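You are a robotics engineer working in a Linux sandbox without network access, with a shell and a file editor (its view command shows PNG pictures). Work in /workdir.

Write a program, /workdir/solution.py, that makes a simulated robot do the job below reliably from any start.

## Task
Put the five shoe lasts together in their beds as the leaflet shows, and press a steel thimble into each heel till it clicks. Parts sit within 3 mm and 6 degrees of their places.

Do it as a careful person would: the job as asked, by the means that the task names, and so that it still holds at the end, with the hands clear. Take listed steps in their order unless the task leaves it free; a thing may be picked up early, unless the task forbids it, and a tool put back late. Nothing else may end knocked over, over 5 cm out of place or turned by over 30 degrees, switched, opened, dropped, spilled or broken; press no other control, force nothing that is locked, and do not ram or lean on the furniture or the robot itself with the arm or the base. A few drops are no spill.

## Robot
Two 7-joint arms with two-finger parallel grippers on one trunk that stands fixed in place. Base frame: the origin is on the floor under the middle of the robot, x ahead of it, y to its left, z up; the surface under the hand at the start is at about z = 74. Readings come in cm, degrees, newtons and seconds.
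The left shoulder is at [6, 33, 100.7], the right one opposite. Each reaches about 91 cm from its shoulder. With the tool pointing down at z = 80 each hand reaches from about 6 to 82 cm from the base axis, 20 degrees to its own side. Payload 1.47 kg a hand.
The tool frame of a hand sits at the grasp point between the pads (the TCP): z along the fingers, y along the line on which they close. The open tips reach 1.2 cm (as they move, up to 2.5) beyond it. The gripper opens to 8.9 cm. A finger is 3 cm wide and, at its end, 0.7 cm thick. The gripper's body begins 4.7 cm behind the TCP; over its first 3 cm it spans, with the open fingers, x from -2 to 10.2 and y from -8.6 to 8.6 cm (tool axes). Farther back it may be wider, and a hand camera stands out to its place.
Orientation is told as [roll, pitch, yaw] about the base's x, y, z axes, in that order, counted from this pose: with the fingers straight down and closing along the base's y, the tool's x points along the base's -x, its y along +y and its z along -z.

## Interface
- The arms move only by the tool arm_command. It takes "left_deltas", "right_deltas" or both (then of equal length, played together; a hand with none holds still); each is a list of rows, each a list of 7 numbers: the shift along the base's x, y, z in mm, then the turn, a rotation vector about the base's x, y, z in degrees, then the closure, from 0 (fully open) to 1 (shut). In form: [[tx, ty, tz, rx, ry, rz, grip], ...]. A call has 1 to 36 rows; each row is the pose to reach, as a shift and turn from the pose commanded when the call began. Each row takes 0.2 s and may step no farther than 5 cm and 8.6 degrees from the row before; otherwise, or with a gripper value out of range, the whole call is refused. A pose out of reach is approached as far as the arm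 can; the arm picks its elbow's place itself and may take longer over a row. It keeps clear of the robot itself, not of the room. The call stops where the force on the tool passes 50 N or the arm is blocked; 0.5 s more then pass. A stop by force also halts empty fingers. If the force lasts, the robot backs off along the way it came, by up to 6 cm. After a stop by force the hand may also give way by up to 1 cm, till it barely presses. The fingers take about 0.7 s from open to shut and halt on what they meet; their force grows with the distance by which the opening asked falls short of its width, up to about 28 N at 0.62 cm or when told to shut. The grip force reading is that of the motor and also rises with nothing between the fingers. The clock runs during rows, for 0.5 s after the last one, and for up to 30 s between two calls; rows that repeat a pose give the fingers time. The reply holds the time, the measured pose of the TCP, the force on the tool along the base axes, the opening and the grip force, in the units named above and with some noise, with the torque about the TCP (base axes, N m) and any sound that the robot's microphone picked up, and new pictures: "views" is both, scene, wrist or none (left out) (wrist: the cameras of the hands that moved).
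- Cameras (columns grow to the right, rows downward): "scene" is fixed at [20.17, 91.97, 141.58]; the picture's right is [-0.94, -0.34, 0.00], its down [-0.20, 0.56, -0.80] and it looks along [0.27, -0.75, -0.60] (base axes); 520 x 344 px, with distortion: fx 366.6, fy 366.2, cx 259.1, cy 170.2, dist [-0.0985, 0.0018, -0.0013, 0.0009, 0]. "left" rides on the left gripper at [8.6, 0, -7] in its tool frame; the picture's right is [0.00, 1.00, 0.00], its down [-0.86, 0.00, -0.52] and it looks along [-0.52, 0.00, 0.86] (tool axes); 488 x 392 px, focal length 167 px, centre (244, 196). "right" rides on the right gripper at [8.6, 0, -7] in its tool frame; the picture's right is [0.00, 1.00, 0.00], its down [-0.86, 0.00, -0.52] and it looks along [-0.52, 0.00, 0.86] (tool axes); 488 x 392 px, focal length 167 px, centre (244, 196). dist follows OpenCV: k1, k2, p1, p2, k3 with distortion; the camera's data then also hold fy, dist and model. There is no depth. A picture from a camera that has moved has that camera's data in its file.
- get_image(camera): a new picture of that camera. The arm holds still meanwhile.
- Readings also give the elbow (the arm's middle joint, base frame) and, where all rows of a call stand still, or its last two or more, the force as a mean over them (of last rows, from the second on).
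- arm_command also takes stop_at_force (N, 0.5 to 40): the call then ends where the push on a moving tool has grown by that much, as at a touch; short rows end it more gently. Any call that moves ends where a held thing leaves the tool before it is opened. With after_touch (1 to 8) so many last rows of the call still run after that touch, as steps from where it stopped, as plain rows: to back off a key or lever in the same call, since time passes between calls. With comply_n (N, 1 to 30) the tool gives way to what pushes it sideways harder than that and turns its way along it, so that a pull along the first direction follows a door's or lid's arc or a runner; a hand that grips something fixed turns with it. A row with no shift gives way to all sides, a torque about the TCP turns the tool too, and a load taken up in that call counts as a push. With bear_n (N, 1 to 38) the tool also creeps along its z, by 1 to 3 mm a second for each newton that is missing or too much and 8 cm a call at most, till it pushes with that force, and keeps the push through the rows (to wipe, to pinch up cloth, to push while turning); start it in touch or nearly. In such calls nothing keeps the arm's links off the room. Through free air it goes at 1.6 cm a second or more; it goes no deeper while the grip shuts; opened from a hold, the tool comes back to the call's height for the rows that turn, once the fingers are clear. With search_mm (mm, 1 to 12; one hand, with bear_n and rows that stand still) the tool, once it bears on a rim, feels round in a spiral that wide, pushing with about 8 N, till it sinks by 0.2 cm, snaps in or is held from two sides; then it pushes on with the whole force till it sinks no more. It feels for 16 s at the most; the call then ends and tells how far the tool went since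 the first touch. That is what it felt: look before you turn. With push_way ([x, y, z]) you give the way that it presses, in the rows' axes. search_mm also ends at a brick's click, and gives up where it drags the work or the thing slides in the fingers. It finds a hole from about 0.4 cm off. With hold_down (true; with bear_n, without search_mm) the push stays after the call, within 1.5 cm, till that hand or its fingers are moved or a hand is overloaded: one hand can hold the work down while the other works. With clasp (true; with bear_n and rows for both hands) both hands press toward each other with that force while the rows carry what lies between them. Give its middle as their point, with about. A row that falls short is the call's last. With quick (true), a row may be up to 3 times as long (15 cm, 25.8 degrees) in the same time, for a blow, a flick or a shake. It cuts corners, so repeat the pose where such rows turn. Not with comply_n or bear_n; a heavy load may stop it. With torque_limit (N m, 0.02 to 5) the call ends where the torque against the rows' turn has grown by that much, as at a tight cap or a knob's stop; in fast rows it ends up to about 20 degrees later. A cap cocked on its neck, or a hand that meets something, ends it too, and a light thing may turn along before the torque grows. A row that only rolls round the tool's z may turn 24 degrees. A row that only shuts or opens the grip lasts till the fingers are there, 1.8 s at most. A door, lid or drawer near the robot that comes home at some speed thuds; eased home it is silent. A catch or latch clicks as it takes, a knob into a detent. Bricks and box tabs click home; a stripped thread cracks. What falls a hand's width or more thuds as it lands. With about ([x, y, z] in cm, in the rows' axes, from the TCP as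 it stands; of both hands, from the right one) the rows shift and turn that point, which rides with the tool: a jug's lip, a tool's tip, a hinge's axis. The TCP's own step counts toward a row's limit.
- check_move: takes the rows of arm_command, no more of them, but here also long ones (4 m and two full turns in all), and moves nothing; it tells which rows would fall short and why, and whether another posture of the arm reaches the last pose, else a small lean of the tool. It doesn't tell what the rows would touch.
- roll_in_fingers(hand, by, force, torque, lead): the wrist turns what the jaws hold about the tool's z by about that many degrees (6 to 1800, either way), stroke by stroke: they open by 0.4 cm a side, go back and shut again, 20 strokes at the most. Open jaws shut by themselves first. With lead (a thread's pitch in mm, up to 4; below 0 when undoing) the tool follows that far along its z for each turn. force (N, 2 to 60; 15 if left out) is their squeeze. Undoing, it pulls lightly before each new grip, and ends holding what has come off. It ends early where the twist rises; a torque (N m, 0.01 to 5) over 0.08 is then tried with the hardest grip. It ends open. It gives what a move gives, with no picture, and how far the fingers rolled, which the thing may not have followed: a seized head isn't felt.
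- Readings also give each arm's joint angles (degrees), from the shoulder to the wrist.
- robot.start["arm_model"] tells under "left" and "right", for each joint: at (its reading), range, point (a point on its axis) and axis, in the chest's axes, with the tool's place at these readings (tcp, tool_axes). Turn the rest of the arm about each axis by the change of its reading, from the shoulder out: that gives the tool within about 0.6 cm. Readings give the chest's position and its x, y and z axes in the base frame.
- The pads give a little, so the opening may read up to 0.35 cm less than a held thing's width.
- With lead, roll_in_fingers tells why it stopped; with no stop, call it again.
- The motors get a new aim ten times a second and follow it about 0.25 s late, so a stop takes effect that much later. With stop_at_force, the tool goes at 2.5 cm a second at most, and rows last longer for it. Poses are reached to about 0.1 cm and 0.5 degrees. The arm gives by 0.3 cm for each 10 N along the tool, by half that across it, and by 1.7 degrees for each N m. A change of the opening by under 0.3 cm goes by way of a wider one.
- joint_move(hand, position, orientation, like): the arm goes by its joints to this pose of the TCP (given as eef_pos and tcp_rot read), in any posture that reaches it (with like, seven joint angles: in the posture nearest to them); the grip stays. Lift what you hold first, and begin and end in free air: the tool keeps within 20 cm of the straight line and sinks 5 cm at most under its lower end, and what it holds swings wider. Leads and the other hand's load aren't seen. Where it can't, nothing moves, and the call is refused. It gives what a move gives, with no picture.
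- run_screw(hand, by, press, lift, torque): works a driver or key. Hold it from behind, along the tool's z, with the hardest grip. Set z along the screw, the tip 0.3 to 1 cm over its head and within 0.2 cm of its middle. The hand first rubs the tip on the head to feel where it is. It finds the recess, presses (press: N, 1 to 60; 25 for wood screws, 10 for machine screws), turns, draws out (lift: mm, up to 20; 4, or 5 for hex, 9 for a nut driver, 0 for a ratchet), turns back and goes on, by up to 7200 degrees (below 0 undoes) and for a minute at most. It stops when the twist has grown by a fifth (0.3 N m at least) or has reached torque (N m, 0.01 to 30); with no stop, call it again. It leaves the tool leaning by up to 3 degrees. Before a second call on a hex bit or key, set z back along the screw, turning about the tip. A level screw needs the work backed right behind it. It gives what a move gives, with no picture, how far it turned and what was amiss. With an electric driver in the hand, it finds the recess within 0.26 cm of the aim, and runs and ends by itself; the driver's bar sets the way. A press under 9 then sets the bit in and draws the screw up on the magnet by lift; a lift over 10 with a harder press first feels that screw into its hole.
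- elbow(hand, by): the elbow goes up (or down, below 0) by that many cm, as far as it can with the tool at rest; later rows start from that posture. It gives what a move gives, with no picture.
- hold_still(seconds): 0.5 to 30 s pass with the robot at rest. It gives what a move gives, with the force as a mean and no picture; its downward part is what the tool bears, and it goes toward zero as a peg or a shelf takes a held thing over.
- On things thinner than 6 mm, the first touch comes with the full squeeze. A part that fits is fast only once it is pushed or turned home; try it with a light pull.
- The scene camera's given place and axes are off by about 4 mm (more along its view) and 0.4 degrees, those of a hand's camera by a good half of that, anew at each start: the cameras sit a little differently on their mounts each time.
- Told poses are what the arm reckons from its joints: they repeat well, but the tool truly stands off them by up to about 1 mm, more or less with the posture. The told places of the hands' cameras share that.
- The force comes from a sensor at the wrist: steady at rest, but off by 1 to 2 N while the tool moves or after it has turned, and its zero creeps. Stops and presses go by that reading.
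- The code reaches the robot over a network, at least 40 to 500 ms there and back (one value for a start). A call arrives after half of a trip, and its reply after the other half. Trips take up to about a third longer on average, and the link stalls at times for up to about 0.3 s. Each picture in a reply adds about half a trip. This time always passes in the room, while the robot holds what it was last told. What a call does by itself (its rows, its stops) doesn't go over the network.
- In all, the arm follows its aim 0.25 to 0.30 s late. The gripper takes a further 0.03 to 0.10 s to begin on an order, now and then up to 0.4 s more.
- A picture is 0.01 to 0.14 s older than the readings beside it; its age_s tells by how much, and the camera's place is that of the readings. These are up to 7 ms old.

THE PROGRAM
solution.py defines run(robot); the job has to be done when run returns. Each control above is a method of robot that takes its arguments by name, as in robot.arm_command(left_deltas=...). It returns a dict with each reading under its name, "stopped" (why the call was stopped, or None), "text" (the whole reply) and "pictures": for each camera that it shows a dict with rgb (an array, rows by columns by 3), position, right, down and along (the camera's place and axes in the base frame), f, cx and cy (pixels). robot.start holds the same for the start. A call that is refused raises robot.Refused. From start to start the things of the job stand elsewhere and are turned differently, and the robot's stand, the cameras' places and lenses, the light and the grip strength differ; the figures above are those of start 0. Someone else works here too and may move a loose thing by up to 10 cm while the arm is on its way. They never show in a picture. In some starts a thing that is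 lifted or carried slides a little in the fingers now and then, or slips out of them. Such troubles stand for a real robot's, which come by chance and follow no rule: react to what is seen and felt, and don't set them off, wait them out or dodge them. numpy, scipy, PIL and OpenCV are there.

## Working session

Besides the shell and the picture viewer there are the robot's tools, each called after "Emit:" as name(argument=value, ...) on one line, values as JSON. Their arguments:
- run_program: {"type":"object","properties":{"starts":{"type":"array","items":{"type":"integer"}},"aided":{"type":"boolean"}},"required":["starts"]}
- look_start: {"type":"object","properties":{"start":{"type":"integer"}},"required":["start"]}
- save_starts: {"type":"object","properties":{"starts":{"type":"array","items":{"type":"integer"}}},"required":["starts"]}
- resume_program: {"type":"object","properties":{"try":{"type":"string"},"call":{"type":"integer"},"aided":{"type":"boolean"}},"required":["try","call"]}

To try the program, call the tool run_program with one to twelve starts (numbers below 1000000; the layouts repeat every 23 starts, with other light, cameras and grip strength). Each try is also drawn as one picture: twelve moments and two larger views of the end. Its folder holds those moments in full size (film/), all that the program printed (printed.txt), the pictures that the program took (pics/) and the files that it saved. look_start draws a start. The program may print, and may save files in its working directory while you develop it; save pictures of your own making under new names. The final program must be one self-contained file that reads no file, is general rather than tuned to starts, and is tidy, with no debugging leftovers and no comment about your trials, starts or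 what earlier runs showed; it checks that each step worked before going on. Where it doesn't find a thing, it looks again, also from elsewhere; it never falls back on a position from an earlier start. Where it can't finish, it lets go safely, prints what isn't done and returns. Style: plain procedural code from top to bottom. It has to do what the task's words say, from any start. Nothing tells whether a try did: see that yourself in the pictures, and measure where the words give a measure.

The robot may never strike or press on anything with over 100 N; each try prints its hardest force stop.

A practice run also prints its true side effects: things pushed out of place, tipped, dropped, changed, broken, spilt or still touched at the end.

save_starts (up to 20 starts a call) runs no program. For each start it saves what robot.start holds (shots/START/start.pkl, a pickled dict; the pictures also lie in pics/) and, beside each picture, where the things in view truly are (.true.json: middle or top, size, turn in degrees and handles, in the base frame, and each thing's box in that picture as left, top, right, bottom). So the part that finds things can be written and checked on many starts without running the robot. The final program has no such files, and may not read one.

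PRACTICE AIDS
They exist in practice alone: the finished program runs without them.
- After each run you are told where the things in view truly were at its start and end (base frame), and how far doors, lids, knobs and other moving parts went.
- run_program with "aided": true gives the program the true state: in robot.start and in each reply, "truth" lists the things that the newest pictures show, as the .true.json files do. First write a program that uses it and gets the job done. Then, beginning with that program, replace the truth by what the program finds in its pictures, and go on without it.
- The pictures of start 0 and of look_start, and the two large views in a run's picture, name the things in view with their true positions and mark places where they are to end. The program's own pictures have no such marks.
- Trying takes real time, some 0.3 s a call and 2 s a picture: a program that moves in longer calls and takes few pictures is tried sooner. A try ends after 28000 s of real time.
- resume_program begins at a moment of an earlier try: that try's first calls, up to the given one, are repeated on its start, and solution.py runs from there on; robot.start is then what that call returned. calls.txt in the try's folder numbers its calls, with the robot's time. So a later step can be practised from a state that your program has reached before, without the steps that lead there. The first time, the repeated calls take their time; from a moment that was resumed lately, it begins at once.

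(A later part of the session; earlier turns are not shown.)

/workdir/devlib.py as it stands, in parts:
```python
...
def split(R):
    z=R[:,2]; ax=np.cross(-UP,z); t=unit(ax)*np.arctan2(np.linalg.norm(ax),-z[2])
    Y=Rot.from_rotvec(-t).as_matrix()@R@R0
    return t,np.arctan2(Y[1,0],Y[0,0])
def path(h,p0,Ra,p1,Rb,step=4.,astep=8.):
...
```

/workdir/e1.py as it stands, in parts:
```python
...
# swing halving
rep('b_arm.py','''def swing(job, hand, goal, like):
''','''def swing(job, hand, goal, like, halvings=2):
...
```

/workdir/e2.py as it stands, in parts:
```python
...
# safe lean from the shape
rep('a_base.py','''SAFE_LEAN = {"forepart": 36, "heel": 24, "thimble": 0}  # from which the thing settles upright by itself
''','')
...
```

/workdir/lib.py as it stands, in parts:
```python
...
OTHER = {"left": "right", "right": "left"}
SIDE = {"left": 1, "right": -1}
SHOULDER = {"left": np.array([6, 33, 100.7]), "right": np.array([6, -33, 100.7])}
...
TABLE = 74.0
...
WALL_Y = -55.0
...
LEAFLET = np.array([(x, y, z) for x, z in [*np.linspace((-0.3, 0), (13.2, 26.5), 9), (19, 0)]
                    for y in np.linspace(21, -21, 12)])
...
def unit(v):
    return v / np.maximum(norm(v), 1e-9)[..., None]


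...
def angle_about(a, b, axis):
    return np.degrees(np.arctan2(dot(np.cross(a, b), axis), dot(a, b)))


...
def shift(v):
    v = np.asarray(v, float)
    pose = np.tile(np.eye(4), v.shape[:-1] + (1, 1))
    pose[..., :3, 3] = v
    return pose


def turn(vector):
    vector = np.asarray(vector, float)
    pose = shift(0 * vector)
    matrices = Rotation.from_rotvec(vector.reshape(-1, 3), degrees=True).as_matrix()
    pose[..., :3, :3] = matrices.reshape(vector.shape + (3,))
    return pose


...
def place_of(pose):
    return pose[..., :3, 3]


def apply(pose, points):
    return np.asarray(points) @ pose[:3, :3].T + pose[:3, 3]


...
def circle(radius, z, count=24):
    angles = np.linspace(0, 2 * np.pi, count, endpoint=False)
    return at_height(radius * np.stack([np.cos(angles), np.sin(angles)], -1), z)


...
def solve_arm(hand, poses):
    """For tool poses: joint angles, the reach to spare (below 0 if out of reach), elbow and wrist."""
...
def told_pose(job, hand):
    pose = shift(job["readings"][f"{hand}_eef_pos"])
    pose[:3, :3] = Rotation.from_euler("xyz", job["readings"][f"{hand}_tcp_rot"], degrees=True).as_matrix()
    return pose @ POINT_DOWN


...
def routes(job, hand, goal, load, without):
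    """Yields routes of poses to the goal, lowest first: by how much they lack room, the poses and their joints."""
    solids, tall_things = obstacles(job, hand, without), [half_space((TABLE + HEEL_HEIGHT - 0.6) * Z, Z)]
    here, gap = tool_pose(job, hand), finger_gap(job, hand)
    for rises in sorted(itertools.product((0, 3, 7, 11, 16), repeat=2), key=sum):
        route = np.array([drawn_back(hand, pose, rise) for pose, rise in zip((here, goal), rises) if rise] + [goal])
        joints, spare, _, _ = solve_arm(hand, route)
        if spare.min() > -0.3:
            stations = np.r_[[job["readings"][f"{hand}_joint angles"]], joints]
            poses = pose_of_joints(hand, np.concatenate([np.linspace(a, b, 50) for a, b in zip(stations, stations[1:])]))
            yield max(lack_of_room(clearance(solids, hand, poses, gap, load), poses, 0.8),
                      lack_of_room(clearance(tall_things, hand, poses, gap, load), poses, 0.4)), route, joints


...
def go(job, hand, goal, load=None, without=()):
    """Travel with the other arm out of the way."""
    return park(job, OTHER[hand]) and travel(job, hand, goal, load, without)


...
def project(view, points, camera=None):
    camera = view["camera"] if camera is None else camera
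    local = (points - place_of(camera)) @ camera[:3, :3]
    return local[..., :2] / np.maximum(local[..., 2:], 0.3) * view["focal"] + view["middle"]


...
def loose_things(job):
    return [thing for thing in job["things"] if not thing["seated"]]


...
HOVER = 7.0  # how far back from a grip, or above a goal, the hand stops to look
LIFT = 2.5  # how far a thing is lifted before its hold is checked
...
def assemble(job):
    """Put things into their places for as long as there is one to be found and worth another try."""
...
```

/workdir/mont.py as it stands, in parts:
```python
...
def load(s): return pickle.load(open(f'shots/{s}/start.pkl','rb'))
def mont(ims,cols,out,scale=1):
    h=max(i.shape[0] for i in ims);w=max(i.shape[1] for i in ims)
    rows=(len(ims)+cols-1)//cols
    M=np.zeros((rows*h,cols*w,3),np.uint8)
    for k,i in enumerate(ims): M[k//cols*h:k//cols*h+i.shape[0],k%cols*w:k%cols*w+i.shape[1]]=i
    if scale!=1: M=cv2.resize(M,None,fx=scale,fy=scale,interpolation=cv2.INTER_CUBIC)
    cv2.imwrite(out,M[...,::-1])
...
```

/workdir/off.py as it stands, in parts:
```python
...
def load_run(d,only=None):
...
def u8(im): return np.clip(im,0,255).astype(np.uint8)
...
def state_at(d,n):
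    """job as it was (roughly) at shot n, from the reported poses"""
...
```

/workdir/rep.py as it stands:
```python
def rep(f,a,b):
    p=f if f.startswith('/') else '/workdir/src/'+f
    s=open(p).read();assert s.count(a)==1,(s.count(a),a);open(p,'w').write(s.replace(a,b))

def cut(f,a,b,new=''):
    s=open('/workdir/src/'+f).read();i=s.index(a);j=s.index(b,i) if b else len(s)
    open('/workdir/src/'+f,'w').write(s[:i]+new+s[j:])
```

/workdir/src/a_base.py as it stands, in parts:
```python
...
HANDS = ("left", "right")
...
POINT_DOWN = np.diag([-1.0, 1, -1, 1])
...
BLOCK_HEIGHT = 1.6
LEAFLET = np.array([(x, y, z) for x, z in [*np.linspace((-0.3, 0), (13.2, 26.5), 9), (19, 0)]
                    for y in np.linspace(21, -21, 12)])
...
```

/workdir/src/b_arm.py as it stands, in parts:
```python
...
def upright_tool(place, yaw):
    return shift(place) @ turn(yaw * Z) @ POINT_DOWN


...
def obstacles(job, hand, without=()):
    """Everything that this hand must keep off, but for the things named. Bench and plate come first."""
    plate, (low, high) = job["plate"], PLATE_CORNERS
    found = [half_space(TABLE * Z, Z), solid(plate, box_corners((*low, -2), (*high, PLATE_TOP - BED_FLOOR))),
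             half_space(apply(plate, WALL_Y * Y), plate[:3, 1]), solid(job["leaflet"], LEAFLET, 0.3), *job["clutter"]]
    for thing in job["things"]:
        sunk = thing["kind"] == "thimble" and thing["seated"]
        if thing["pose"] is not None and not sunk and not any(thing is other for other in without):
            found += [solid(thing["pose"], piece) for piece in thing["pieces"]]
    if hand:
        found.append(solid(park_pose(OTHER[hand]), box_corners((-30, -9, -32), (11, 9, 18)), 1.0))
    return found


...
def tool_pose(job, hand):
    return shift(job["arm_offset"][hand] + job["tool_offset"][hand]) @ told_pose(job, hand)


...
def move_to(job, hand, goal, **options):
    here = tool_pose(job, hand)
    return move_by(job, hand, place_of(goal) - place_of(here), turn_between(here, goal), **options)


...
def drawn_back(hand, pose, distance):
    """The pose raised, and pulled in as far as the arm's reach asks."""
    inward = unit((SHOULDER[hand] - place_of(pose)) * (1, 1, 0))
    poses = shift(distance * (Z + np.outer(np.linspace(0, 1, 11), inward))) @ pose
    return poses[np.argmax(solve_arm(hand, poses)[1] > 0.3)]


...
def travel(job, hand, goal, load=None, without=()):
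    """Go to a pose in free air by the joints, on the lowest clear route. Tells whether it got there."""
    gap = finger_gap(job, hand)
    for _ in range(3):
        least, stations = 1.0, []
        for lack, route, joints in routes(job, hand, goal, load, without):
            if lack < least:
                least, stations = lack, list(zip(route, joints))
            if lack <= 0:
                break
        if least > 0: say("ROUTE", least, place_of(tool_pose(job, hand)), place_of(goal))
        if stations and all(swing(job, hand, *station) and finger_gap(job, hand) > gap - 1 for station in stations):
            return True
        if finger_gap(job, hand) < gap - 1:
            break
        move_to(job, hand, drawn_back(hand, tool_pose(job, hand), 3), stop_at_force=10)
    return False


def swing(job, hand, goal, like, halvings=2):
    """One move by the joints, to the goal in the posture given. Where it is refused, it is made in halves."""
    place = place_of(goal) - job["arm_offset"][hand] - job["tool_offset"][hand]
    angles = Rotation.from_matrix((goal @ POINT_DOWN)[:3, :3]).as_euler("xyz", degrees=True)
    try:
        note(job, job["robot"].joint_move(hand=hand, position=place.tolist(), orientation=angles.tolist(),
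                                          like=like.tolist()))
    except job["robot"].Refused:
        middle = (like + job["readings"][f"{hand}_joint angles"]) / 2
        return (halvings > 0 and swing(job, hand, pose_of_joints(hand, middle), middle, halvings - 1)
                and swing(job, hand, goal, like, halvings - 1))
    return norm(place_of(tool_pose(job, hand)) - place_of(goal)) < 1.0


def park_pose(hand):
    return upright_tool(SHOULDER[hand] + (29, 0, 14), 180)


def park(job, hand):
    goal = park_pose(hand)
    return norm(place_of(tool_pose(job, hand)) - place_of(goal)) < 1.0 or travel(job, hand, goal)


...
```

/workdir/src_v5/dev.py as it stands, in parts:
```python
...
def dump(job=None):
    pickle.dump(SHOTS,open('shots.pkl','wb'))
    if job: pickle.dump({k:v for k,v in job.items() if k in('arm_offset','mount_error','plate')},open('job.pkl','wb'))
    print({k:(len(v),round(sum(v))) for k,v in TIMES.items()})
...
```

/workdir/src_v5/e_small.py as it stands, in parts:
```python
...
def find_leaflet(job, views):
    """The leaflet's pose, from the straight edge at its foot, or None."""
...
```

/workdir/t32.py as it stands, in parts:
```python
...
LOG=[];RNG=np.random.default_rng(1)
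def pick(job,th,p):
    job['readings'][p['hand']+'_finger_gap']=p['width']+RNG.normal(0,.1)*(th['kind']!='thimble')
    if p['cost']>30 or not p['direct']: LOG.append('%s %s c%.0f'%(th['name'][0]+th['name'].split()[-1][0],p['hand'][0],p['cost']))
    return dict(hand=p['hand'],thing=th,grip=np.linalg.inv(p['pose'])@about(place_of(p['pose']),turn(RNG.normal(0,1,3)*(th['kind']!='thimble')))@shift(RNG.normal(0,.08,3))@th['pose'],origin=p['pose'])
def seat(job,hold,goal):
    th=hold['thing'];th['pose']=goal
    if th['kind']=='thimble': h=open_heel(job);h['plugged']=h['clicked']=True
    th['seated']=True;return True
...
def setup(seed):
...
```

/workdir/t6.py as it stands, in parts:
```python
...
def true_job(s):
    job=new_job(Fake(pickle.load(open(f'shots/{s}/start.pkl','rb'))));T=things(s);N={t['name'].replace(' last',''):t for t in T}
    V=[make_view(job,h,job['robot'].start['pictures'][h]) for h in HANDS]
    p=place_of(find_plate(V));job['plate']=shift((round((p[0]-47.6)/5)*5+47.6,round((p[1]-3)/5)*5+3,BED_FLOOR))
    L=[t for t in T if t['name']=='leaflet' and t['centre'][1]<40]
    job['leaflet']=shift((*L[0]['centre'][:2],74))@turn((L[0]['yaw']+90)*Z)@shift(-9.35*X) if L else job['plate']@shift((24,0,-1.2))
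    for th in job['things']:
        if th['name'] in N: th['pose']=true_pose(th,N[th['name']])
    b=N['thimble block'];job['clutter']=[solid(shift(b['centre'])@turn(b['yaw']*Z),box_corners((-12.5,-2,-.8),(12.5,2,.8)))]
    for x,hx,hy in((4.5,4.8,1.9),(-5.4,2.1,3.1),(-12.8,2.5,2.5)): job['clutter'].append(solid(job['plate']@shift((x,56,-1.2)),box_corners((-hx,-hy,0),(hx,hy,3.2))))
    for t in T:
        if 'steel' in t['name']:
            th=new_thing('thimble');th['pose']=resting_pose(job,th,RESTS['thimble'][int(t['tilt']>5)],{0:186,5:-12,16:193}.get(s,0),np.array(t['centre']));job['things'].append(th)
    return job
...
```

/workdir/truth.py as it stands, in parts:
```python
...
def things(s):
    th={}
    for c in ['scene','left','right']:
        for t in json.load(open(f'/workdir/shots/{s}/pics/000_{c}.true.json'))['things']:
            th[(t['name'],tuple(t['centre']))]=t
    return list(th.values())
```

View /workdir/runs/029_start54/film.png

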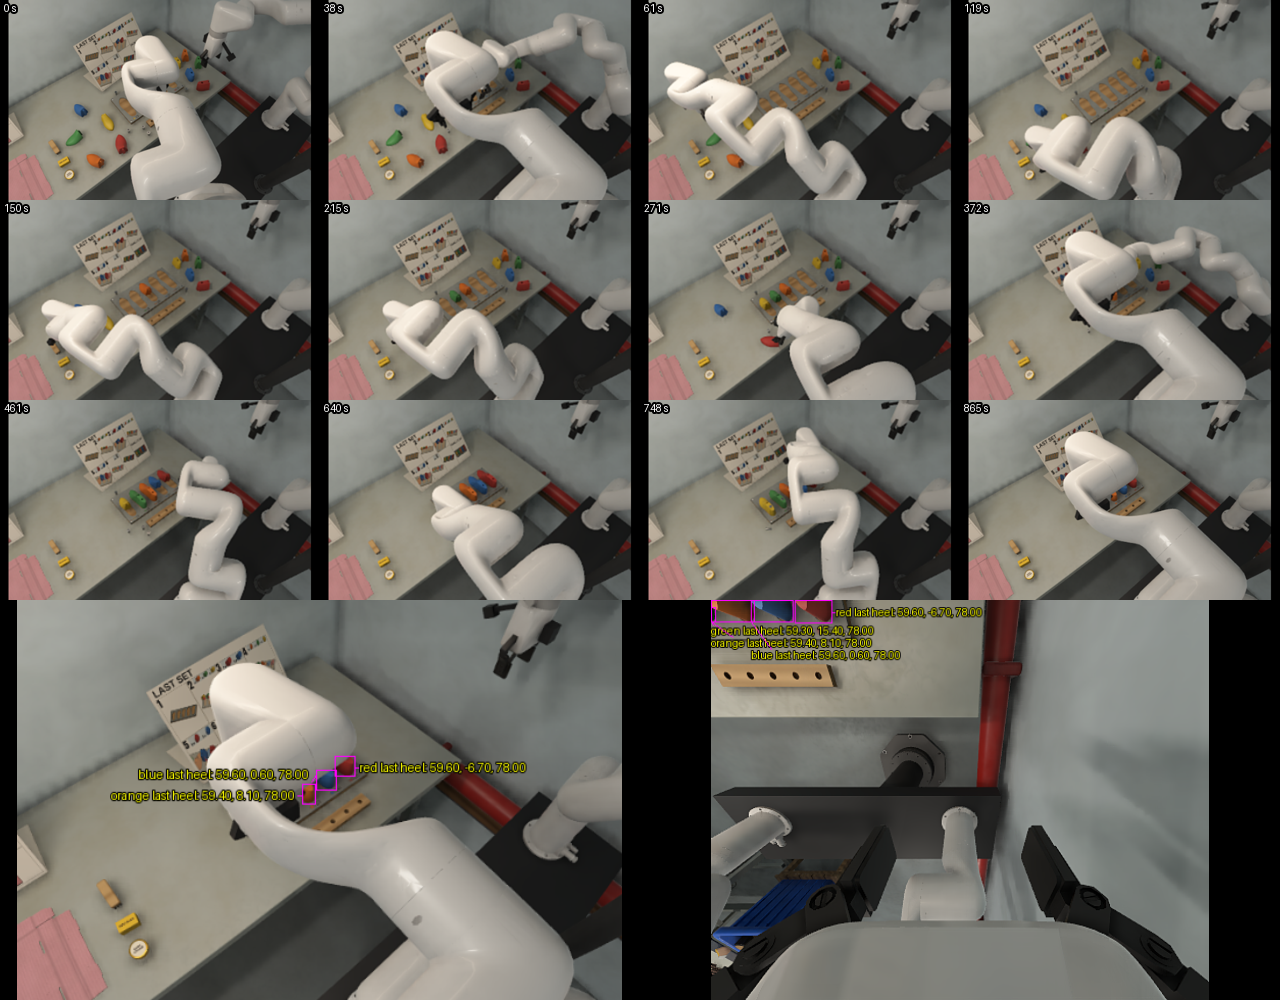

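```bash
cd /workdir; grep -n -B7 -A3 "PICK FAILED" runs/029_start42/printed.txt | cut -c1-200; grep REFUSED runs/029_start*/printed.txt | cut -c1-220 | sort | uniq -c | sort -rn | head; head -3 runs/029_start42/calls.txt | cut -c1-300; grep -n -B7 -A3 "PICK FAILED" runs/029_start32/printed.txt runs/029_start54/printed.txt runs/028_start12/printed.txt | cut -c17-200
```

```text
127-check red forepart 0.91 [-0.14 -0.05  0.  ]
128-   [170] shot 54 staged red forepart [ 68.63 -10.17  76.7 ] tilt 0.0
129-   [179] shot 57 found red forepart [ 68.58 -10.24  76.69] tilt 0.0
130-plan red forepart {'cost': 0.0, 'hand': 'right', 'opening': 8.78, 'width': 5.58, 'square': 'True', 'direct': 'True', 'style': "('right', np.float64(5.6), 0)"} [-0. -0. -1.] [-0.48  0.88 -0.  ]
131-check red forepart 0.94 [0.04 0.14 0.01]
132-   [182] shot 58 hover red forepart [ 68.59 -10.12  76.7 ] tilt 0.0
133-  [183] stop: [[69.02, -10.91, 77.72]] in row 3 (right hand): the force on the tool changed by as much as was asked; the 
134:PICK FAILED stopped in row 3 (right hand): the force on the tool changed by as much as was asked; the commanded pose now lies on the row's line, as far along as the tool got None
135-   [192] shot 61 found red forepart [ 68.64 -10.13  76.69] tilt 0.0
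136-plan red forepart {'cost': 12.1, 'hand': 'right', 'opening': 8.78, 'width': 5.58, 'square': 'True', 'direct': 'True', 'style': "('right', np.float64(5.6), 10)"} [-0.08  0.15 -0.98] [ 0.47 -0.86 -0
137-check red forepart 0.92 [ 0.01 -0.07  0.01]
--
237-plate [ 0.02 -0.01  0.  ] 17
238-seat red heel 1 1.0 [0.02 0.03 0.  ] [-0.   -0.   -1.04]
239-   [321] shot 99 put red heel [ 44.67 -21.6   78.  ] tilt 0.0
240-plan blue heel {'cost': 13.69, 'hand': 'right', 'opening': 7.15, 'width': 3.95, 'square': 'True', 'direct': 'True', 'style': "('right', np.float64(4.0), 10)"} [-0.08  0.15 -0.98] [-0.46  0.87  0.1
241-check blue heel 0.97 [-0.01  0.03 -0.  ]
242-   [324] shot 100 hover blue heel [ 32.14 -26.97  76.79] tilt 0.0
243-  [325] stop: [[32.32, -27.08, 81.66]] in row 2 (right hand): the force on the tool changed by as much as was asked; the 
244:PICK FAILED stopped in row 2 (right hand): the force on the tool changed by as much as was asked; the commanded pose now lies on the row's line, as far along as the tool got None
245-   [334] shot 103 found blue heel [ 30.39 -32.17  76.81] tilt 0.0
246-plan blue heel {'cost': 37.78, 'hand': 'right', 'opening': 7.67, 'width': 4.47, 'square': 'True', 'direct': 'False', 'style': "('right', np.float64(4.5), 20)"} [-0.17  0.3  -0.94] [ 0.47 -0.81 -0.
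247-check blue heel 0.94 [ 0.04 -0.04  0.01]
      3 runs/029_start42/printed.txt:REFUSED joint_move it found no way there; nothing moved
      3 runs/029_start40/printed.txt:REFUSED joint_move it found no way there; nothing moved
      3 runs/029_start32/printed.txt:REFUSED joint_move it found no way there; nothing moved
1 4.0 s joint_move
2 6.4 s joint_move
3 7.6 s arm_command
/printed.txt-184-lead heel [0. 0. 0.] [0.03 0.   0.21] 0.21 [-0.2, 0.3, 0.4]
/printed.txt-185-plate [0. 0. 0.] 0
/printed.txt-186-seat blue heel 1 0.92 [-0.11 -0.   -0.  ] [-0.   -0.   -1.66]
/printed.txt-187-   [275] shot 88 put blue heel [54.4  -4.32 78.  ] tilt 0.0
/printed.txt-188-plan thimble {'cost': 0.0, 'hand': 'left', 'opening': 4.8, 'width': 1.6, 'square': 'True', 'direct': 'True', 'style': "('left', np.float64(1.6), 0)"} [ 0.  0. -1.] [ 0
/printed.txt-189-check thimble 0.72 [-0.05  0.06  0.  ]
/printed.txt-190-   [279] shot 89 hover thimble [69.43 25.34 75.4 ] tilt 0.0
/printed.txt:191:PICK FAILED None None
/printed.txt-192-thimble -0.11 0.764917 [0.29 0.44] [68.88 10.67 74.72] [ 0.12 -0.99  0.08]
/printed.txt-193-thimble 0.29 0.74176216 [0.52 0.43] [62.05 29.78 74.72] [-0.86  0.5   0.08]
/printed.txt-194-plan thimble {'cost': 0.0, 'hand': 'left', 'opening': 4.8, 'width': 1.6, 'square': 'True', 'direct': 'True', 'style': "('left', np.float64(1.6), 0)"} [ 0.  0. -1.] [-0

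/printed.txt-230-   [344] shot 109 held thimble [58.81 22.82 81.1 ] tilt 0.1
/printed.txt-231-lead thimble [0. 0. 0.] [-0.01 -0.01 -1.1 ] -1.1 [0.2, -0.2, 0.3]
/printed.txt-232-  [350] heard snap
/printed.txt-233-press 8 [ 0.12 -0.04  0.41] [-2.6, -0.1, 8.0]
/printed.txt-234-plan thimble {'cost': 1.31, 'hand': 'left', 'opening': 3.6, 'width': 1.6, 'square': 'True', 'direct': 'True', 'style': "('left', np.float64(1.6), 0)"} [ 0.  0. -1.] [1
/printed.txt-235-check thimble 0.62 [-0.04  0.03  0.  ]
/printed.txt-236-   [354] shot 110 hover thimble [47.29 23.73 75.4 ] tilt 0.0
/printed.txt:237:PICK FAILED None None
/printed.txt-238-thimble 0.23 0.83550894 [0.57 0.4 ] [51.97 29.8  74.72] [0.59 0.8  0.08]
/printed.txt-239-thimble -0.12 0.8097248 [0.4 0.4] [45.01 11.14 74.72] [-0.06 -1.    0.08]
/printed.txt-240-thimble 0.02 0.7784693 [0.38 0.38] [53.76 14.84 76.42] [0.21 0.97 0.08]

/printed.txt-223-   [328] shot 105 held thimble [58.83 10.34 81.06] tilt 0.1
/printed.txt-224-lead thimble [0. 0. 0.] [ 0.04  0.05 -1.14] -1.14 [-0.2, 0.1, 0.1]
/printed.txt-225-  [334] heard snap
/printed.txt-226-press 8 [ 0.07 -0.05  0.38] [-1.6, 0.8, 7.7]
/printed.txt-227-plan thimble {'cost': 0.0, 'hand': 'left', 'opening': 4.8, 'width': 1.6, 'square': 'True', 'direct': 'True'} [ 0.  0. -1.] [ 0.26 -0.97  0.  ]
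/printed.txt-228-check thimble 0.76 [-0.02  0.01  0.  ]
/printed.txt-229-   [338] shot 106 hover thimble [50.24 22.53 75.4 ] tilt 0.0
/printed.txt:230:PICK FAILED None None
/printed.txt-231-seat yellow heel 3 0.92 [ 0.05 -0.04  0.  ] [-0.37  0.14 -0.77]
/printed.txt-232-thimble -0.01 0.7181324 [0.4  0.44] [44.87 10.4  74.72] [-0.08 -0.99  0.08]
/printed.txt-233-thimble -0.07 0.65446466 [0.29 0.44] [53.27  6.04 74.72] [-0.12 -0.99  0.08]
```

```bash
cd /workdir; cat show.py; cat > /tmp/q.py <<'E'
from t6 import *
job,V=state_at('029_start42',58)
print(job['leaflet'],job['plate'])
print([t for t in things(19) if t['name']=='leaflet'])
ims=[]
for n in (55,56,58,59):
    v=V[n];im=cv2.resize(u8(v['image']),None,fx=1.3,fy=1.3)
    for p in project(v,apply(job['leaflet'],LEAFLET)):
        if abs(p).max()<2000: cv2.circle(im,tuple((p*1.3).astype(int)),2,(255,0,255),-1)
    ims.append(im)
cv2.imwrite('v/a.png',np.vstack([np.hstack(ims[:2]),np.hstack(ims[2:])])[...,::-1])
E
PYTHONPATH=. python3 /tmp/q.py; grep -n "def find_leaflet" -A32 src/e_small.py
```

```text
from off import *
import sys
ims=[];cols=int(os.environ.get('C',4));sc=int(os.environ.get('S',2))
for a in sys.argv[1:]:
    if 'start' in a: job,V=load_run(a,[int(b) for b in sys.argv[1:] if b.isdigit()]);continue
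    v=V[int(a)];th=[t for t in job['things'] if t['name']==v['name']][:1]
    im=draw(v,[(t,v['pose']) for t in th],sc)
    if not os.environ.get('FULL'): im=im[20*sc:300*sc,124*sc:364*sc].copy()
    cv2.putText(im,'%s %s'%(a,v['tag']),(4,16),0,.55,(255,0,255),2);ims.append(im)
mont(ims,cols,'v/a.png')
42:def find_leaflet(job, views):
43-    """The leaflet's pose, from the straight edge at its foot, or None."""
44-    cell = 0.15
45-    behind_plate = at_height(grid(np.arange(12, 40, cell), np.arange(-44, 44, cell)), TABLE - BED_FLOOR)
46-    points = apply(job["plate"], behind_plate)
47-    edges = fused_maps(views, points, 0.4)[0]
48-    best, pose = 0.25, None
49-    for yaw in np.arange(-12, 12.1, 0.5):
50-        spin = np.exp(1j * np.radians(yaw))
51-        plane = kernel_plane(26, cell) / spin
52-        line, within = abs(plane.real) < 0.2, abs(plane.imag) < LEAFLET[0, 1]
53-        kernel = mean_kernel(line & within) - 0.3 * mean_kernel(line & ~within)
54-        score = correlate(edges, (kernel - mean_kernel(within & (abs(plane.real + 1.4) < 0.8))) * spin ** 2)
55-        if score.max() > best:
56-            middle = behind_plate[np.unravel_index(score.argmax(), score.shape)]
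57-            best, pose = score.max(), job["plate"] @ shift(middle) @ turn(yaw * Z)
58-    return pose
59-
60-
61-def find_clutter(job, views):
62-    """Obstacles round the thimble block and all else of wood or colour that is no part of a last."""
63-    points = bench_points(job, 0.1, TABLE + BLOCK_HEIGHT)
64-    channels = []
65-    for view in views:
66-        known = silhouette(view, job["leaflet"], [LEAFLET])
67-        for thing in job["things"]:
68-            if thing["pose"] is not None:
69-                known |= grown(silhouette(view, thing["pose"], thing["pieces"]), 3)
70-        channels.append(masked(view["labels"] >= 0, known))
71-    filled = mean_seen(top_down(views, channels, points)) > 0.75
72-    filled &= (depth_within(job, PLATE_CORNERS, points) < -0.5) & (depth_within(job, BENCH_CORNERS, points) > 1)
73-    filled = cv2.morphologyEx(filled.astype(np.uint8), cv2.MORPH_CLOSE, np.ones((5, 5)))
74-    clutter = []Traceback (most recent call last):
  File "/tmp/q.py", line 1, in <module>
    from t6 import *
  File "/workdir/t6.py", line 1, in <module>
    from off import *
  File "/workdir/off.py", line 2, in <module>
    import pickle,numpy as np,cv2,os,time
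ModuleNotFoundError: No module named 'cv2'
```

View /workdir/v/a.png

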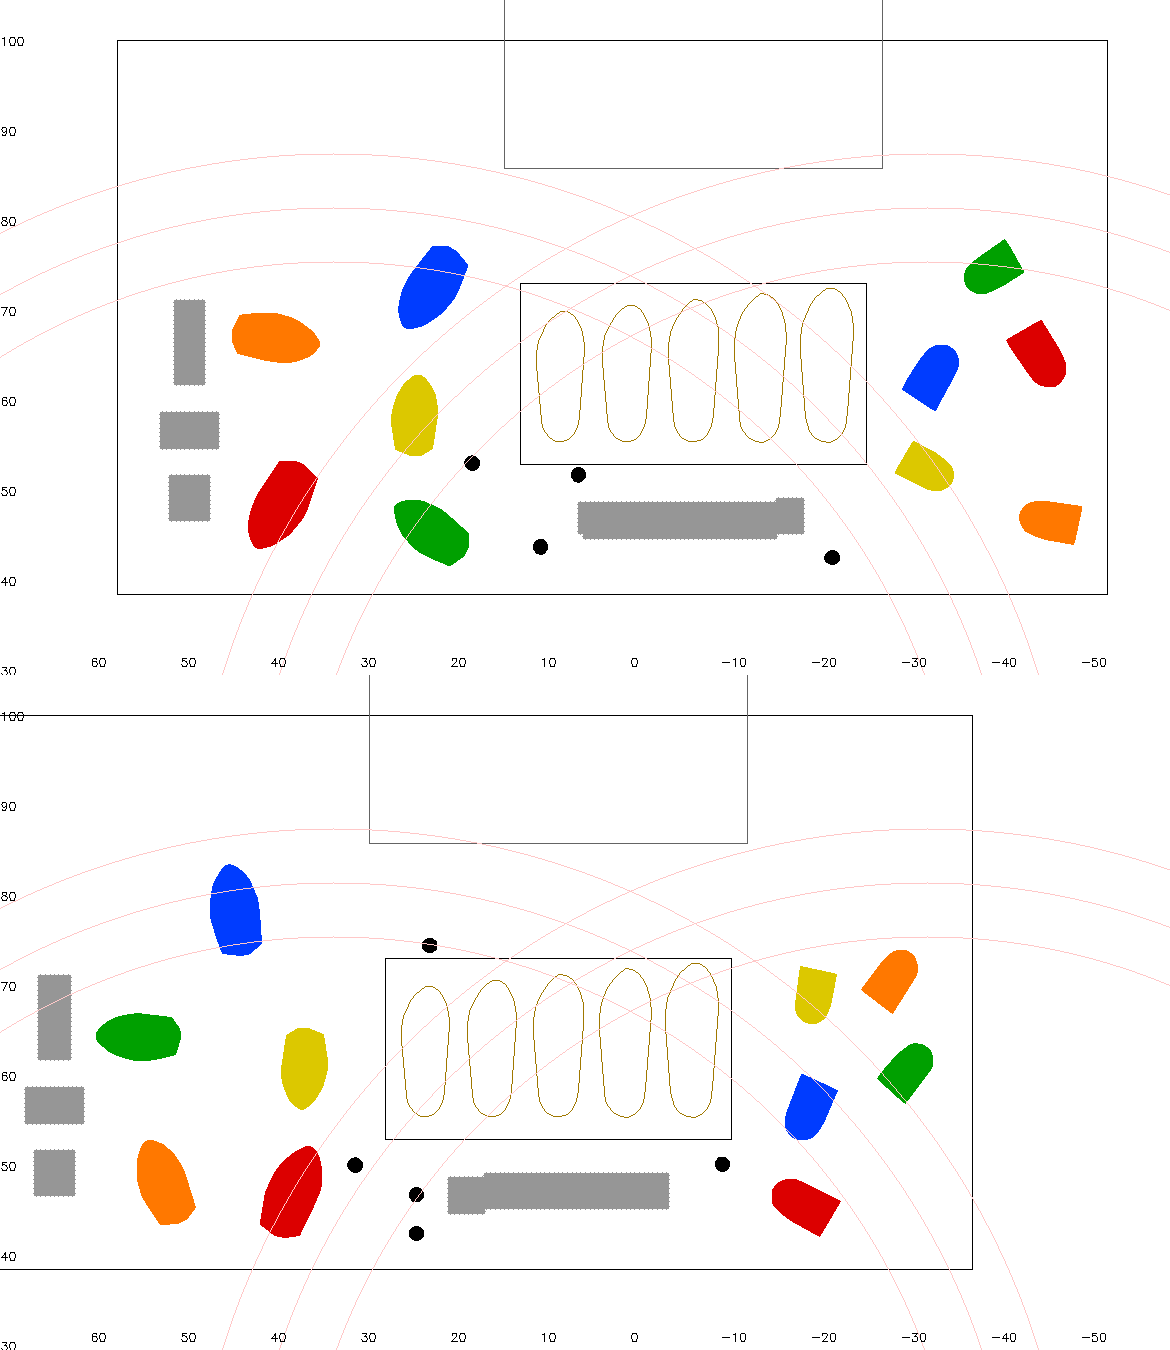

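```bash
cd /workdir; cp /tmp/q.py t34.py; python3 t34.py
```

```text
[[ 1.   -0.01  0.   87.15]
 [ 0.01  1.    0.   11.39]
 [ 0.    0.    1.   74.  ]
 [ 0.    0.    0.    1.  ]] [[ 1.   -0.    0.   47.6 ]
 [ 0.    1.    0.   -6.97]
 [ 0.    0.    1.   75.2 ]
 [ 0.    0.    0.    1.  ]]
[]
```

View /workdir/v/a.png

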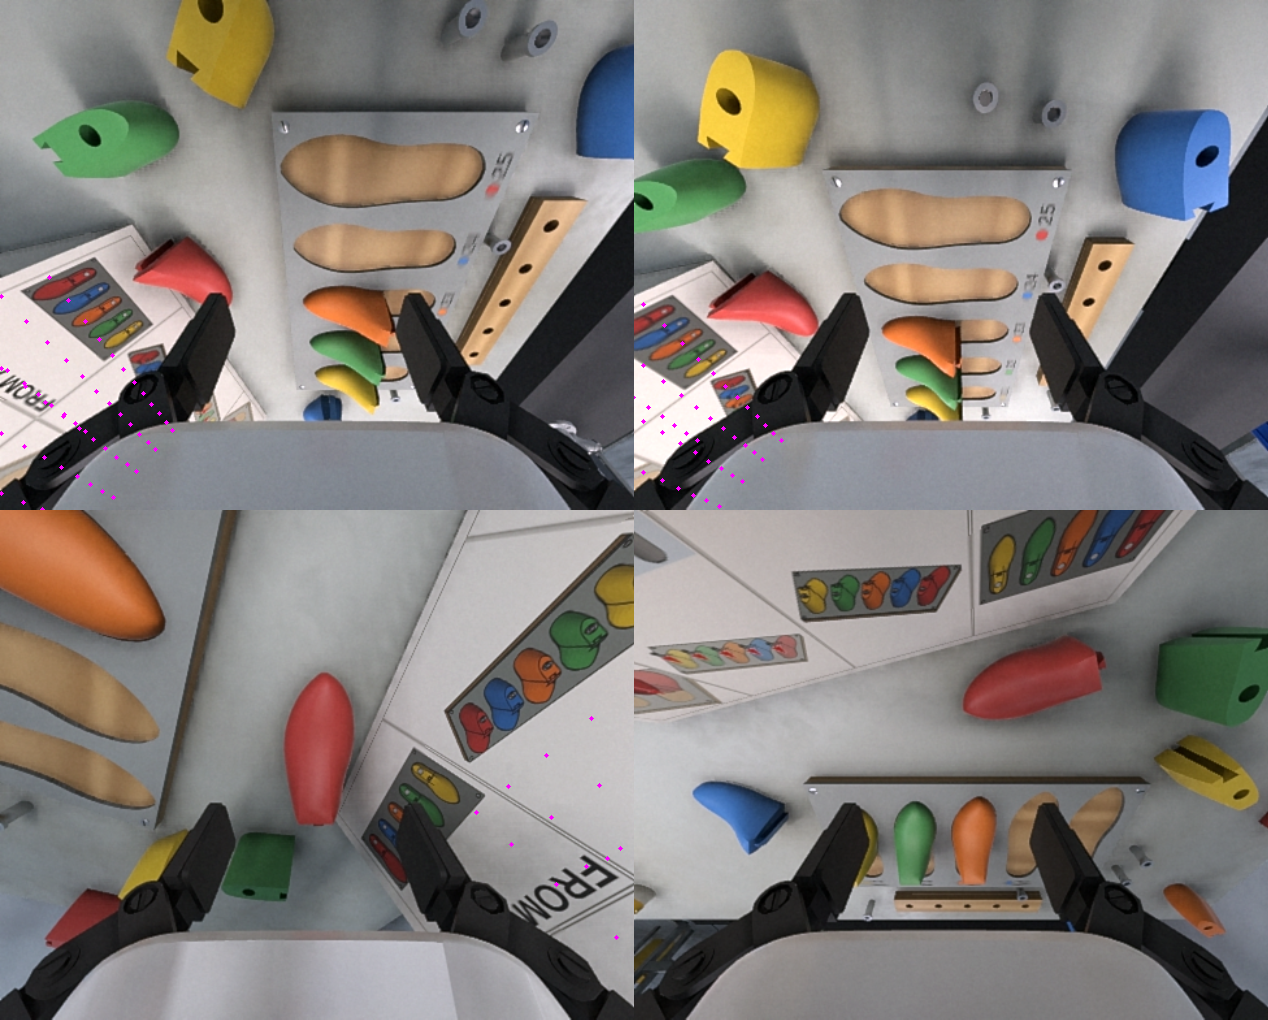

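```bash
cd /workdir; sed -n 1,41p src/e_small.py; cat > t35.py <<'E'
from t6 import *
import glob
for d in sorted(glob.glob('runs/0[12]*/shots.pkl'))[-34:]:
    d=d.split('/')[1];s=int(d.split('start')[1])%23
    if not os.path.exists(f'runs/{d}/job.pkl'): continue
    job,V=load_run(d,[]);k=next(v['n'] for v in V if v['tag']!='sweep');S=[v for v in V[2:k] if 'image' in v][:22]
    L=find_leaflet(job,S);T=[t for t in things(s) if t['name']=='leaflet' and t['centre'][1]<40]
    f=lambda P:np.r_[place_of(np.linalg.inv(job['plate'])@P)[:2],angle_about(X,P[:3,0],Z)]
    print(d,s,place_of(job['plate'])[:2],'est',None if L is None else f(L),'true',f(shift((*T[0]['centre'][:2],74))@turn((T[0]['yaw']+90)*Z)@shift(-9.35*X)) if T else None,flush=True)
E
python3 t35.py
```

```text
# ---------------------------------------------------------------- finding the leaflet, other things and thimbles

def fused_maps(views, points, flattest=0.6):
    """What the views agree on at a level grid: edges, the sheen of steel, and the share that shows colour or wood.

    An edge is a complex number at twice the angle of its normal."""
    cell = norm(points[1, 0] - points[0, 0])
    edges, sheen, coloured, weights = np.zeros((4,) + points.shape[:2])
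    for view in views:
        pixels = project(view, points)
        parts = grown((view["labels"] >= 0) & (view["labels"] != WOOD) & (norm(chroma(view["image"])) > 30), 1)
        level = sample(masked(np.log(view["image"] + 20), (view["hidden"] | parts)[..., None]), pixels)
        rows, columns = np.gradient(cv2.GaussianBlur(level, (0, 0), 0.08 / cell), cell, axis=(0, 1))
        slope = rows + 1j * columns
        edge = slope.mean(-1) ** 2 + 4 * (slope[..., 2] - slope[..., 0]) ** 2
        steepness = unit(place_of(view["camera"]) - points)[..., 2]
        weight = np.isfinite(edge) * np.clip((steepness - flattest) / 0.2, 0, 1)
        edge = np.nan_to_num(edge)
        edges = edges + weight * edge / (abs(edge) + 0.06)
        sheen += weight * np.nan_to_num(3 * level[..., 2] - 2 * level[..., 1])
        coloured += weight * (sample((view["labels"] >= 0).astype(np.float32), pixels) > 0.5)
        weights += weight
    return edges / np.maximum(weights, 1), sheen / np.maximum(weights, 1e-3), coloured / np.maximum(weights, 1e-3)


def correlate(values, kernel):
    """The real part of a map's correlation with a kernel."""
    return sum(cv2.filter2D(part(values).astype(np.float32), -1, part(kernel).astype(np.float32),
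                            borderType=cv2.BORDER_CONSTANT)
               for part in ((np.real, np.imag) if np.iscomplexobj(values) else (np.real,)))


def kernel_plane(half, cell):
    steps = np.arange(-round(half / cell), round(half / cell) + 1) * cell
    return steps[:, None] + 1j * steps


def mean_kernel(mask):
    return mask / mask.sum()


013_start5 5 [67.57  8.05] est [23.85  8.95 -2.85] true None
019_start0 0 [57.58  2.97] est [23.85 -1.4   3.65] true None
019_start5 5 [67.57  8.04] est [23.85  8.95 -2.89] true None
023_start11 11 [62.62  8.  ] est [23.4  -2.3   3.14] true None
023_start16 16 [57.61  2.96] est [23.7  -3.5   1.63] true None
023_start19 19 [47.61 -7.  ] est [39.6  16.75  0.68] true None
023_start20 20 [62.63  2.96] est [24.15 -1.7   4.61] true None
023_start21 21 [67.65  7.96] est [25.05  7.6  -0.89] true None
023_start5 5 [67.58  8.04] est [23.85  8.95 -2.9 ] true None
024_start11 11 [62.62  7.99] est [23.4  -2.3   3.14] true None
024_start14 14 [57.63 -6.99] est [24.3  8.5  1.2] true None
024_start18 18 [62.64 -1.95] est [23.7  -6.95  2.17] true None
024_start20 20 [62.63  2.97] est [24.   -0.95  4.6 ] true None
024_start21 21 [67.65  7.96] est [25.05  7.6  -0.91] true None
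024_start3 3 [67.61  8.  ] est [24.15 -0.65 -0.35] true None
025_start5 5 [67.57  8.04] est [23.85  8.95 -2.88] true None
026_start23 0 [57.69  2.97] est [24.   -2.3   3.54] true None
026_start25 2 [62.6  -2.03] est [24.15  1.45 -3.88] true None
026_start29 6 [62.61 -6.95] est [ 25.2  -10.1   -0.28] true None
026_start31 8 [62.55  8.  ] est [22.8  -0.95  8.62] true None
028_start12 12 [62.66  2.97] est [21.3  -2.45 -0.39] true None
028_start15 15 [62.62  7.99] est [21.75 -3.2   7.64] true None
028_start22 22 [57.57 -1.91] est [24.75 -3.5   2.18] true None
028_start24 1 [62.63 -6.95] est [24.   -5.75 -1.85] true None
028_start6 6 [62.55 -7.05] est [25.2  -9.95 -0.36] true None
028_start8 8 [62.52  8.06] est [22.8  -1.1   8.71] true None
029_start27 4 [57.58  3.02] est [22.5   4.3  -2.37] true None
029_start30 7 [57.65  7.97] est [24.75 -5.75 -2.4 ] true None
029_start32 9 [57.61  2.96] est [22.8   5.8   0.64] true None
029_start33 10 [57.49  3.06] est [21.    4.75 -4.83] true None
029_start36 13 [57.62 -2.04] est [25.05 -1.85  0.63] true None
029_start40 17 [62.6  -1.99] est [24.75  8.2  -1.37] true None
029_start42 19 [47.6  -6.97] est [39.6  18.25  0.65] true None
029_start54 8 [62.62  7.92] est [22.8  -0.95  8.61] true None
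```

```bash
cd /workdir; cat > /tmp/p.py <<'E'
from rep import *
rep('e_small.py','np.arange(12, 40, cell)','np.arange(12, 34, cell)')
cut('b_arm.py','def park_pose(hand):','def park(','''def park_pose(job, hand):
    """The hand drawn in, and swung outward as far as the wall allows."""
    room = apply(np.linalg.inv(job["plate"]), SHOULDER[hand])[1] - WALL_Y - 15
    outward = SIDE[hand] * np.degrees(np.arcsin(np.clip(room / 29, 0, 0.75)))
    return shift(SHOULDER[hand]) @ turn(outward * Z) @ upright_tool((29, 0, 14), 180)


''')
rep('b_arm.py','park_pose(OTHER[hand])','park_pose(job, OTHER[hand])')
rep('b_arm.py','goal = park_pose(hand)','goal = park_pose(job, hand)')
rep('b_arm.py','''        move_to(job, hand, drawn_back(hand, tool_pose(job, hand), 3), stop_at_force=10)
    return False
''','''        move_to(job, hand, roomier_pose(job, hand), stop_at_force=10)
    return False


def roomier_pose(job, hand):
    """A pose a little higher or, once the hand is well over the bench, a little nearer to where it parks."""
    here = tool_pose(job, hand)
    if place_of(here)[2] < TABLE + 12:
        return drawn_back(hand, here, 3)
    return shift(6 * unit(place_of(park_pose(job, hand) - here))) @ here
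''')
E
PYTHONPATH=. python3 /tmp/p.py; cat > t35.py <<'E'
from t6 import *
import glob
R={}
for d in sorted(glob.glob('runs/0[12]*/shots.pkl')):
    d=d.split('/')[1]
    if os.path.exists(f'runs/{d}/job.pkl'): R[int(d.split('start')[1])%23]=d
ims=[];LL={}
for s,d in sorted(R.items()):
    job,V=load_run(d,[]);k=next(v['n'] for v in V if v['tag']!='sweep');S=[v for v in V[2:k] if 'image' in v][:22]
    L=LL[s]=find_leaflet(job,S)
    p=pickle.load(open(f'shots/{s}/start.pkl','rb'))['pictures']['scene']
    loc=(apply(L,LEAFLET[[0,11,107,96]])-p['position'])@np.array([p['right'],p['down'],p['along']]).T
    px=cv2.projectPoints(loc,np.zeros(3),np.zeros(3),np.array([[p['f'],0,p['cx']],[0,p.get('fy',p['f']),p['cy']],[0,0,1.]]),np.array(p.get('dist',[0,0,0,0,0.]),float))[0][:,0]
    im=p['rgb'].copy();cv2.polylines(im,[px.round().astype(np.int32)],True,(255,0,255),1)
    c=px.mean(0).astype(int)+100;im=np.pad(im,((100,100),(100,100),(0,0)))[c[1]-90:c[1]+90,c[0]-90:c[0]+90].copy();cv2.putText(im,str(s),(3,15),0,.6,(255,0,0),2);ims.append(im)
mont(ims,6,'v/a.png');pickle.dump(LL,open('leaf.pkl','wb'))
E
python3 t35.py
```

```text
(no output)
```

View /workdir/v/a.png

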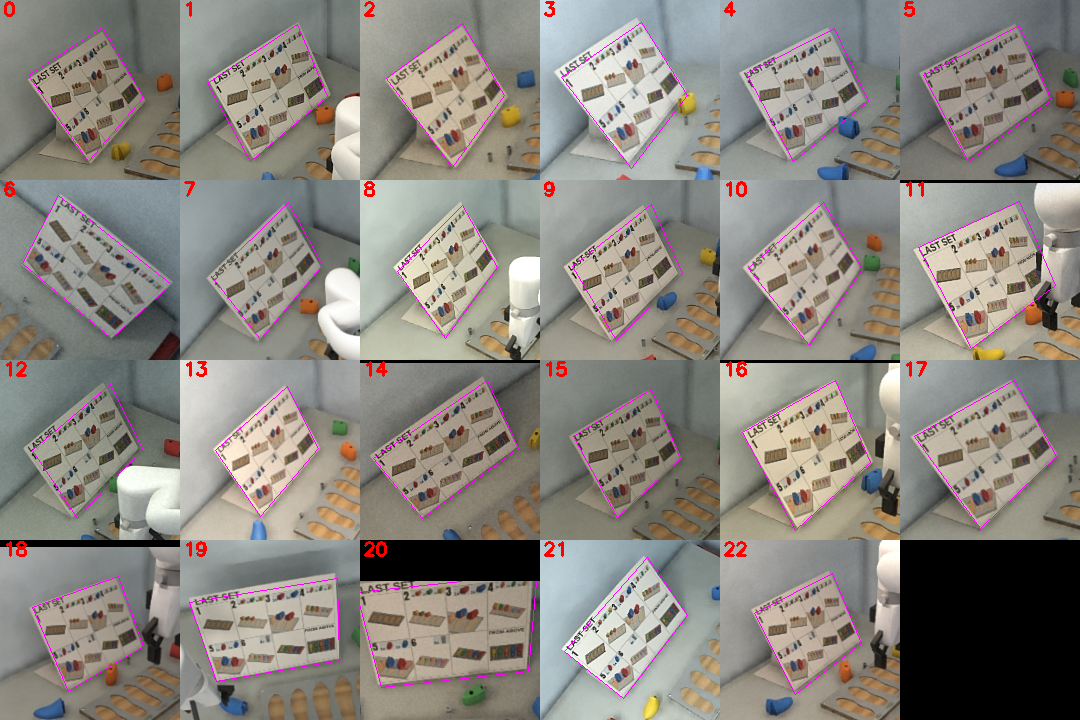

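```bash
cd /workdir; cat > /tmp/p.py <<'E'
from rep import *
rep('a_base.py','(13.2, 26.5)','(13.8, 27.7)')
rep('/workdir/t6.py',"    job['leaflet']=shift((*L[0]['centre'][:2],74))@turn((L[0]['yaw']+90)*Z)@shift(-9.35*X) if L else job['plate']@shift((24,0,-1.2))","    job['leaflet']=pickle.load(open('leaf.pkl','rb'))[s]")
rep('/workdir/t6.py',"b=N['thimble block']","b=N.get('thimble block') or dict(centre=apply(job['plate'],(-15.1,0,-.4)),yaw=-90)")
E
python3 -c "import sys;sys.path.insert(0,'.');exec(open('/tmp/p.py').read())"; cat > t36.py <<'E'
"""closed loop planning with routes"""
import t32
from t32 import *
def put(job,hand,P):
    job['readings'][hand+'_eef_pos']=place_of(P);job['readings'][hand+'_tcp_rot']=Rotation.from_matrix((P@POINT_DOWN)[:3,:3]).as_euler('xyz',degrees=True)
    job['readings'][hand+'_joint angles']=solve_arm(hand,P)[0];return True
lib.swing=lambda job,hand,goal,like:put(job,hand,goal);lib.move_to=lambda job,hand,goal,**k:put(job,hand,goal)
def say(*a):
    if a[0]=='ROUTE' and a[1]>.6: LOG.append('ROUTE%.1f%s%s'%(a[1],a[2].round(),a[3].round()))
lib.say=say
def pick2(job,th,p):
    h=p['hand'];job['readings'][h+'_finger_gap']=p['opening']
    if not lib.go(job,h,p['pose']@shift(-HOVER*Z)): LOG.append('NOGO')
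    put(job,h,shift(LIFT*Z)@p['pose']);return pick(job,th,p)
def bring(job,hold,P):
    if not lib.go(job,hold['hand'],P@np.linalg.inv(hold['grip']),apply(hold['grip'],hold['thing']['points'][::3]),[hold['thing']]): LOG.append('NOCARRY')
def seat2(job,hold,goal):
    bring(job,hold,shift((3.5 if hold['thing']['kind']=='thimble' else HOVER)*Z)@goal);return seat(job,hold,goal)
_ps=lib.plan_staging
def ps(job,hold,goals,taken):
    s=_ps(job,hold,goals,taken)
    if s is not None: bring(job,hold,shift(HOVER*Z)@s)
    return s
lib.plan_staging=ps;lib.pick_up=pick2;lib.seat_part=lib.seat_thimble=seat2
for seed in eval(sys.argv[1]):
    job=setup(seed);LOG.clear();t=time.time()
    for h in HANDS: lib.park(job,h)
    lib.assemble(job)
    print(seed,seed%23,place_of(job['plate'])[:2],'FAIL' if loose_things(job) else 'ok',round(time.time()-t),' '.join(LOG)[:500],flush=True)
E
(timeout 560 python3 t36.py "list(range(0,46,2))+[19+46*k for k in range(1,7)]" > /tmp/f0.txt &  sleep 3; timeout 560 python3 t36.py "list(range(1,46,2))+[42+46*k for k in range(1,7)]" > /tmp/f1.txt; wait); cat /tmp/f0.txt /tmp/f1.txt | wc -l;  cat /tmp/f0.txt /tmp/f1.txt | grep "FAIL\|ROOM\|NO\|ROUTE"
```

```text
58
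44 21 [67.6  8. ] ok 12 rf l c1 >(59,-17) ROOM; of l c121 >(66,48); bh r c47 >(50,-17);
157 19 [47.6 -7. ] ok 10 ROUTE0.6[ 70. -25.  80.][44.  0. 85.]
295 19 [47.6 -7. ] ok 13 ROUTE1.0[ 79. -25.  80.][44.  0. 85.] ROUTE1.0[ 79. -25.  83.][44.  0. 85.]
21 21 [67.6  8. ] ok 12 of l c121 >(62,38); yf l c60 >(56,52); rf l c35 >(50,-18); ROUTE1.0[ 50. -18.  84.][ 25.  55. 115.] bh r c47 >(50,-17);
88 19 [47.6 -7. ] ok 9 ROUTE0.6[ 70. -25.  80.][45.  0. 86.]
134 19 [47.6 -7. ] ok 10 ROUTE0.6[ 70. -25.  80.][44.  0. 86.]
226 19 [47.6 -7. ] ok 13 gh r c43 ROUTE1.0[ 70. -22.  81.][43. 23. 85.] ROUTE1.0[ 70. -22.  84.][43. 23. 85.] >(44,24);
```

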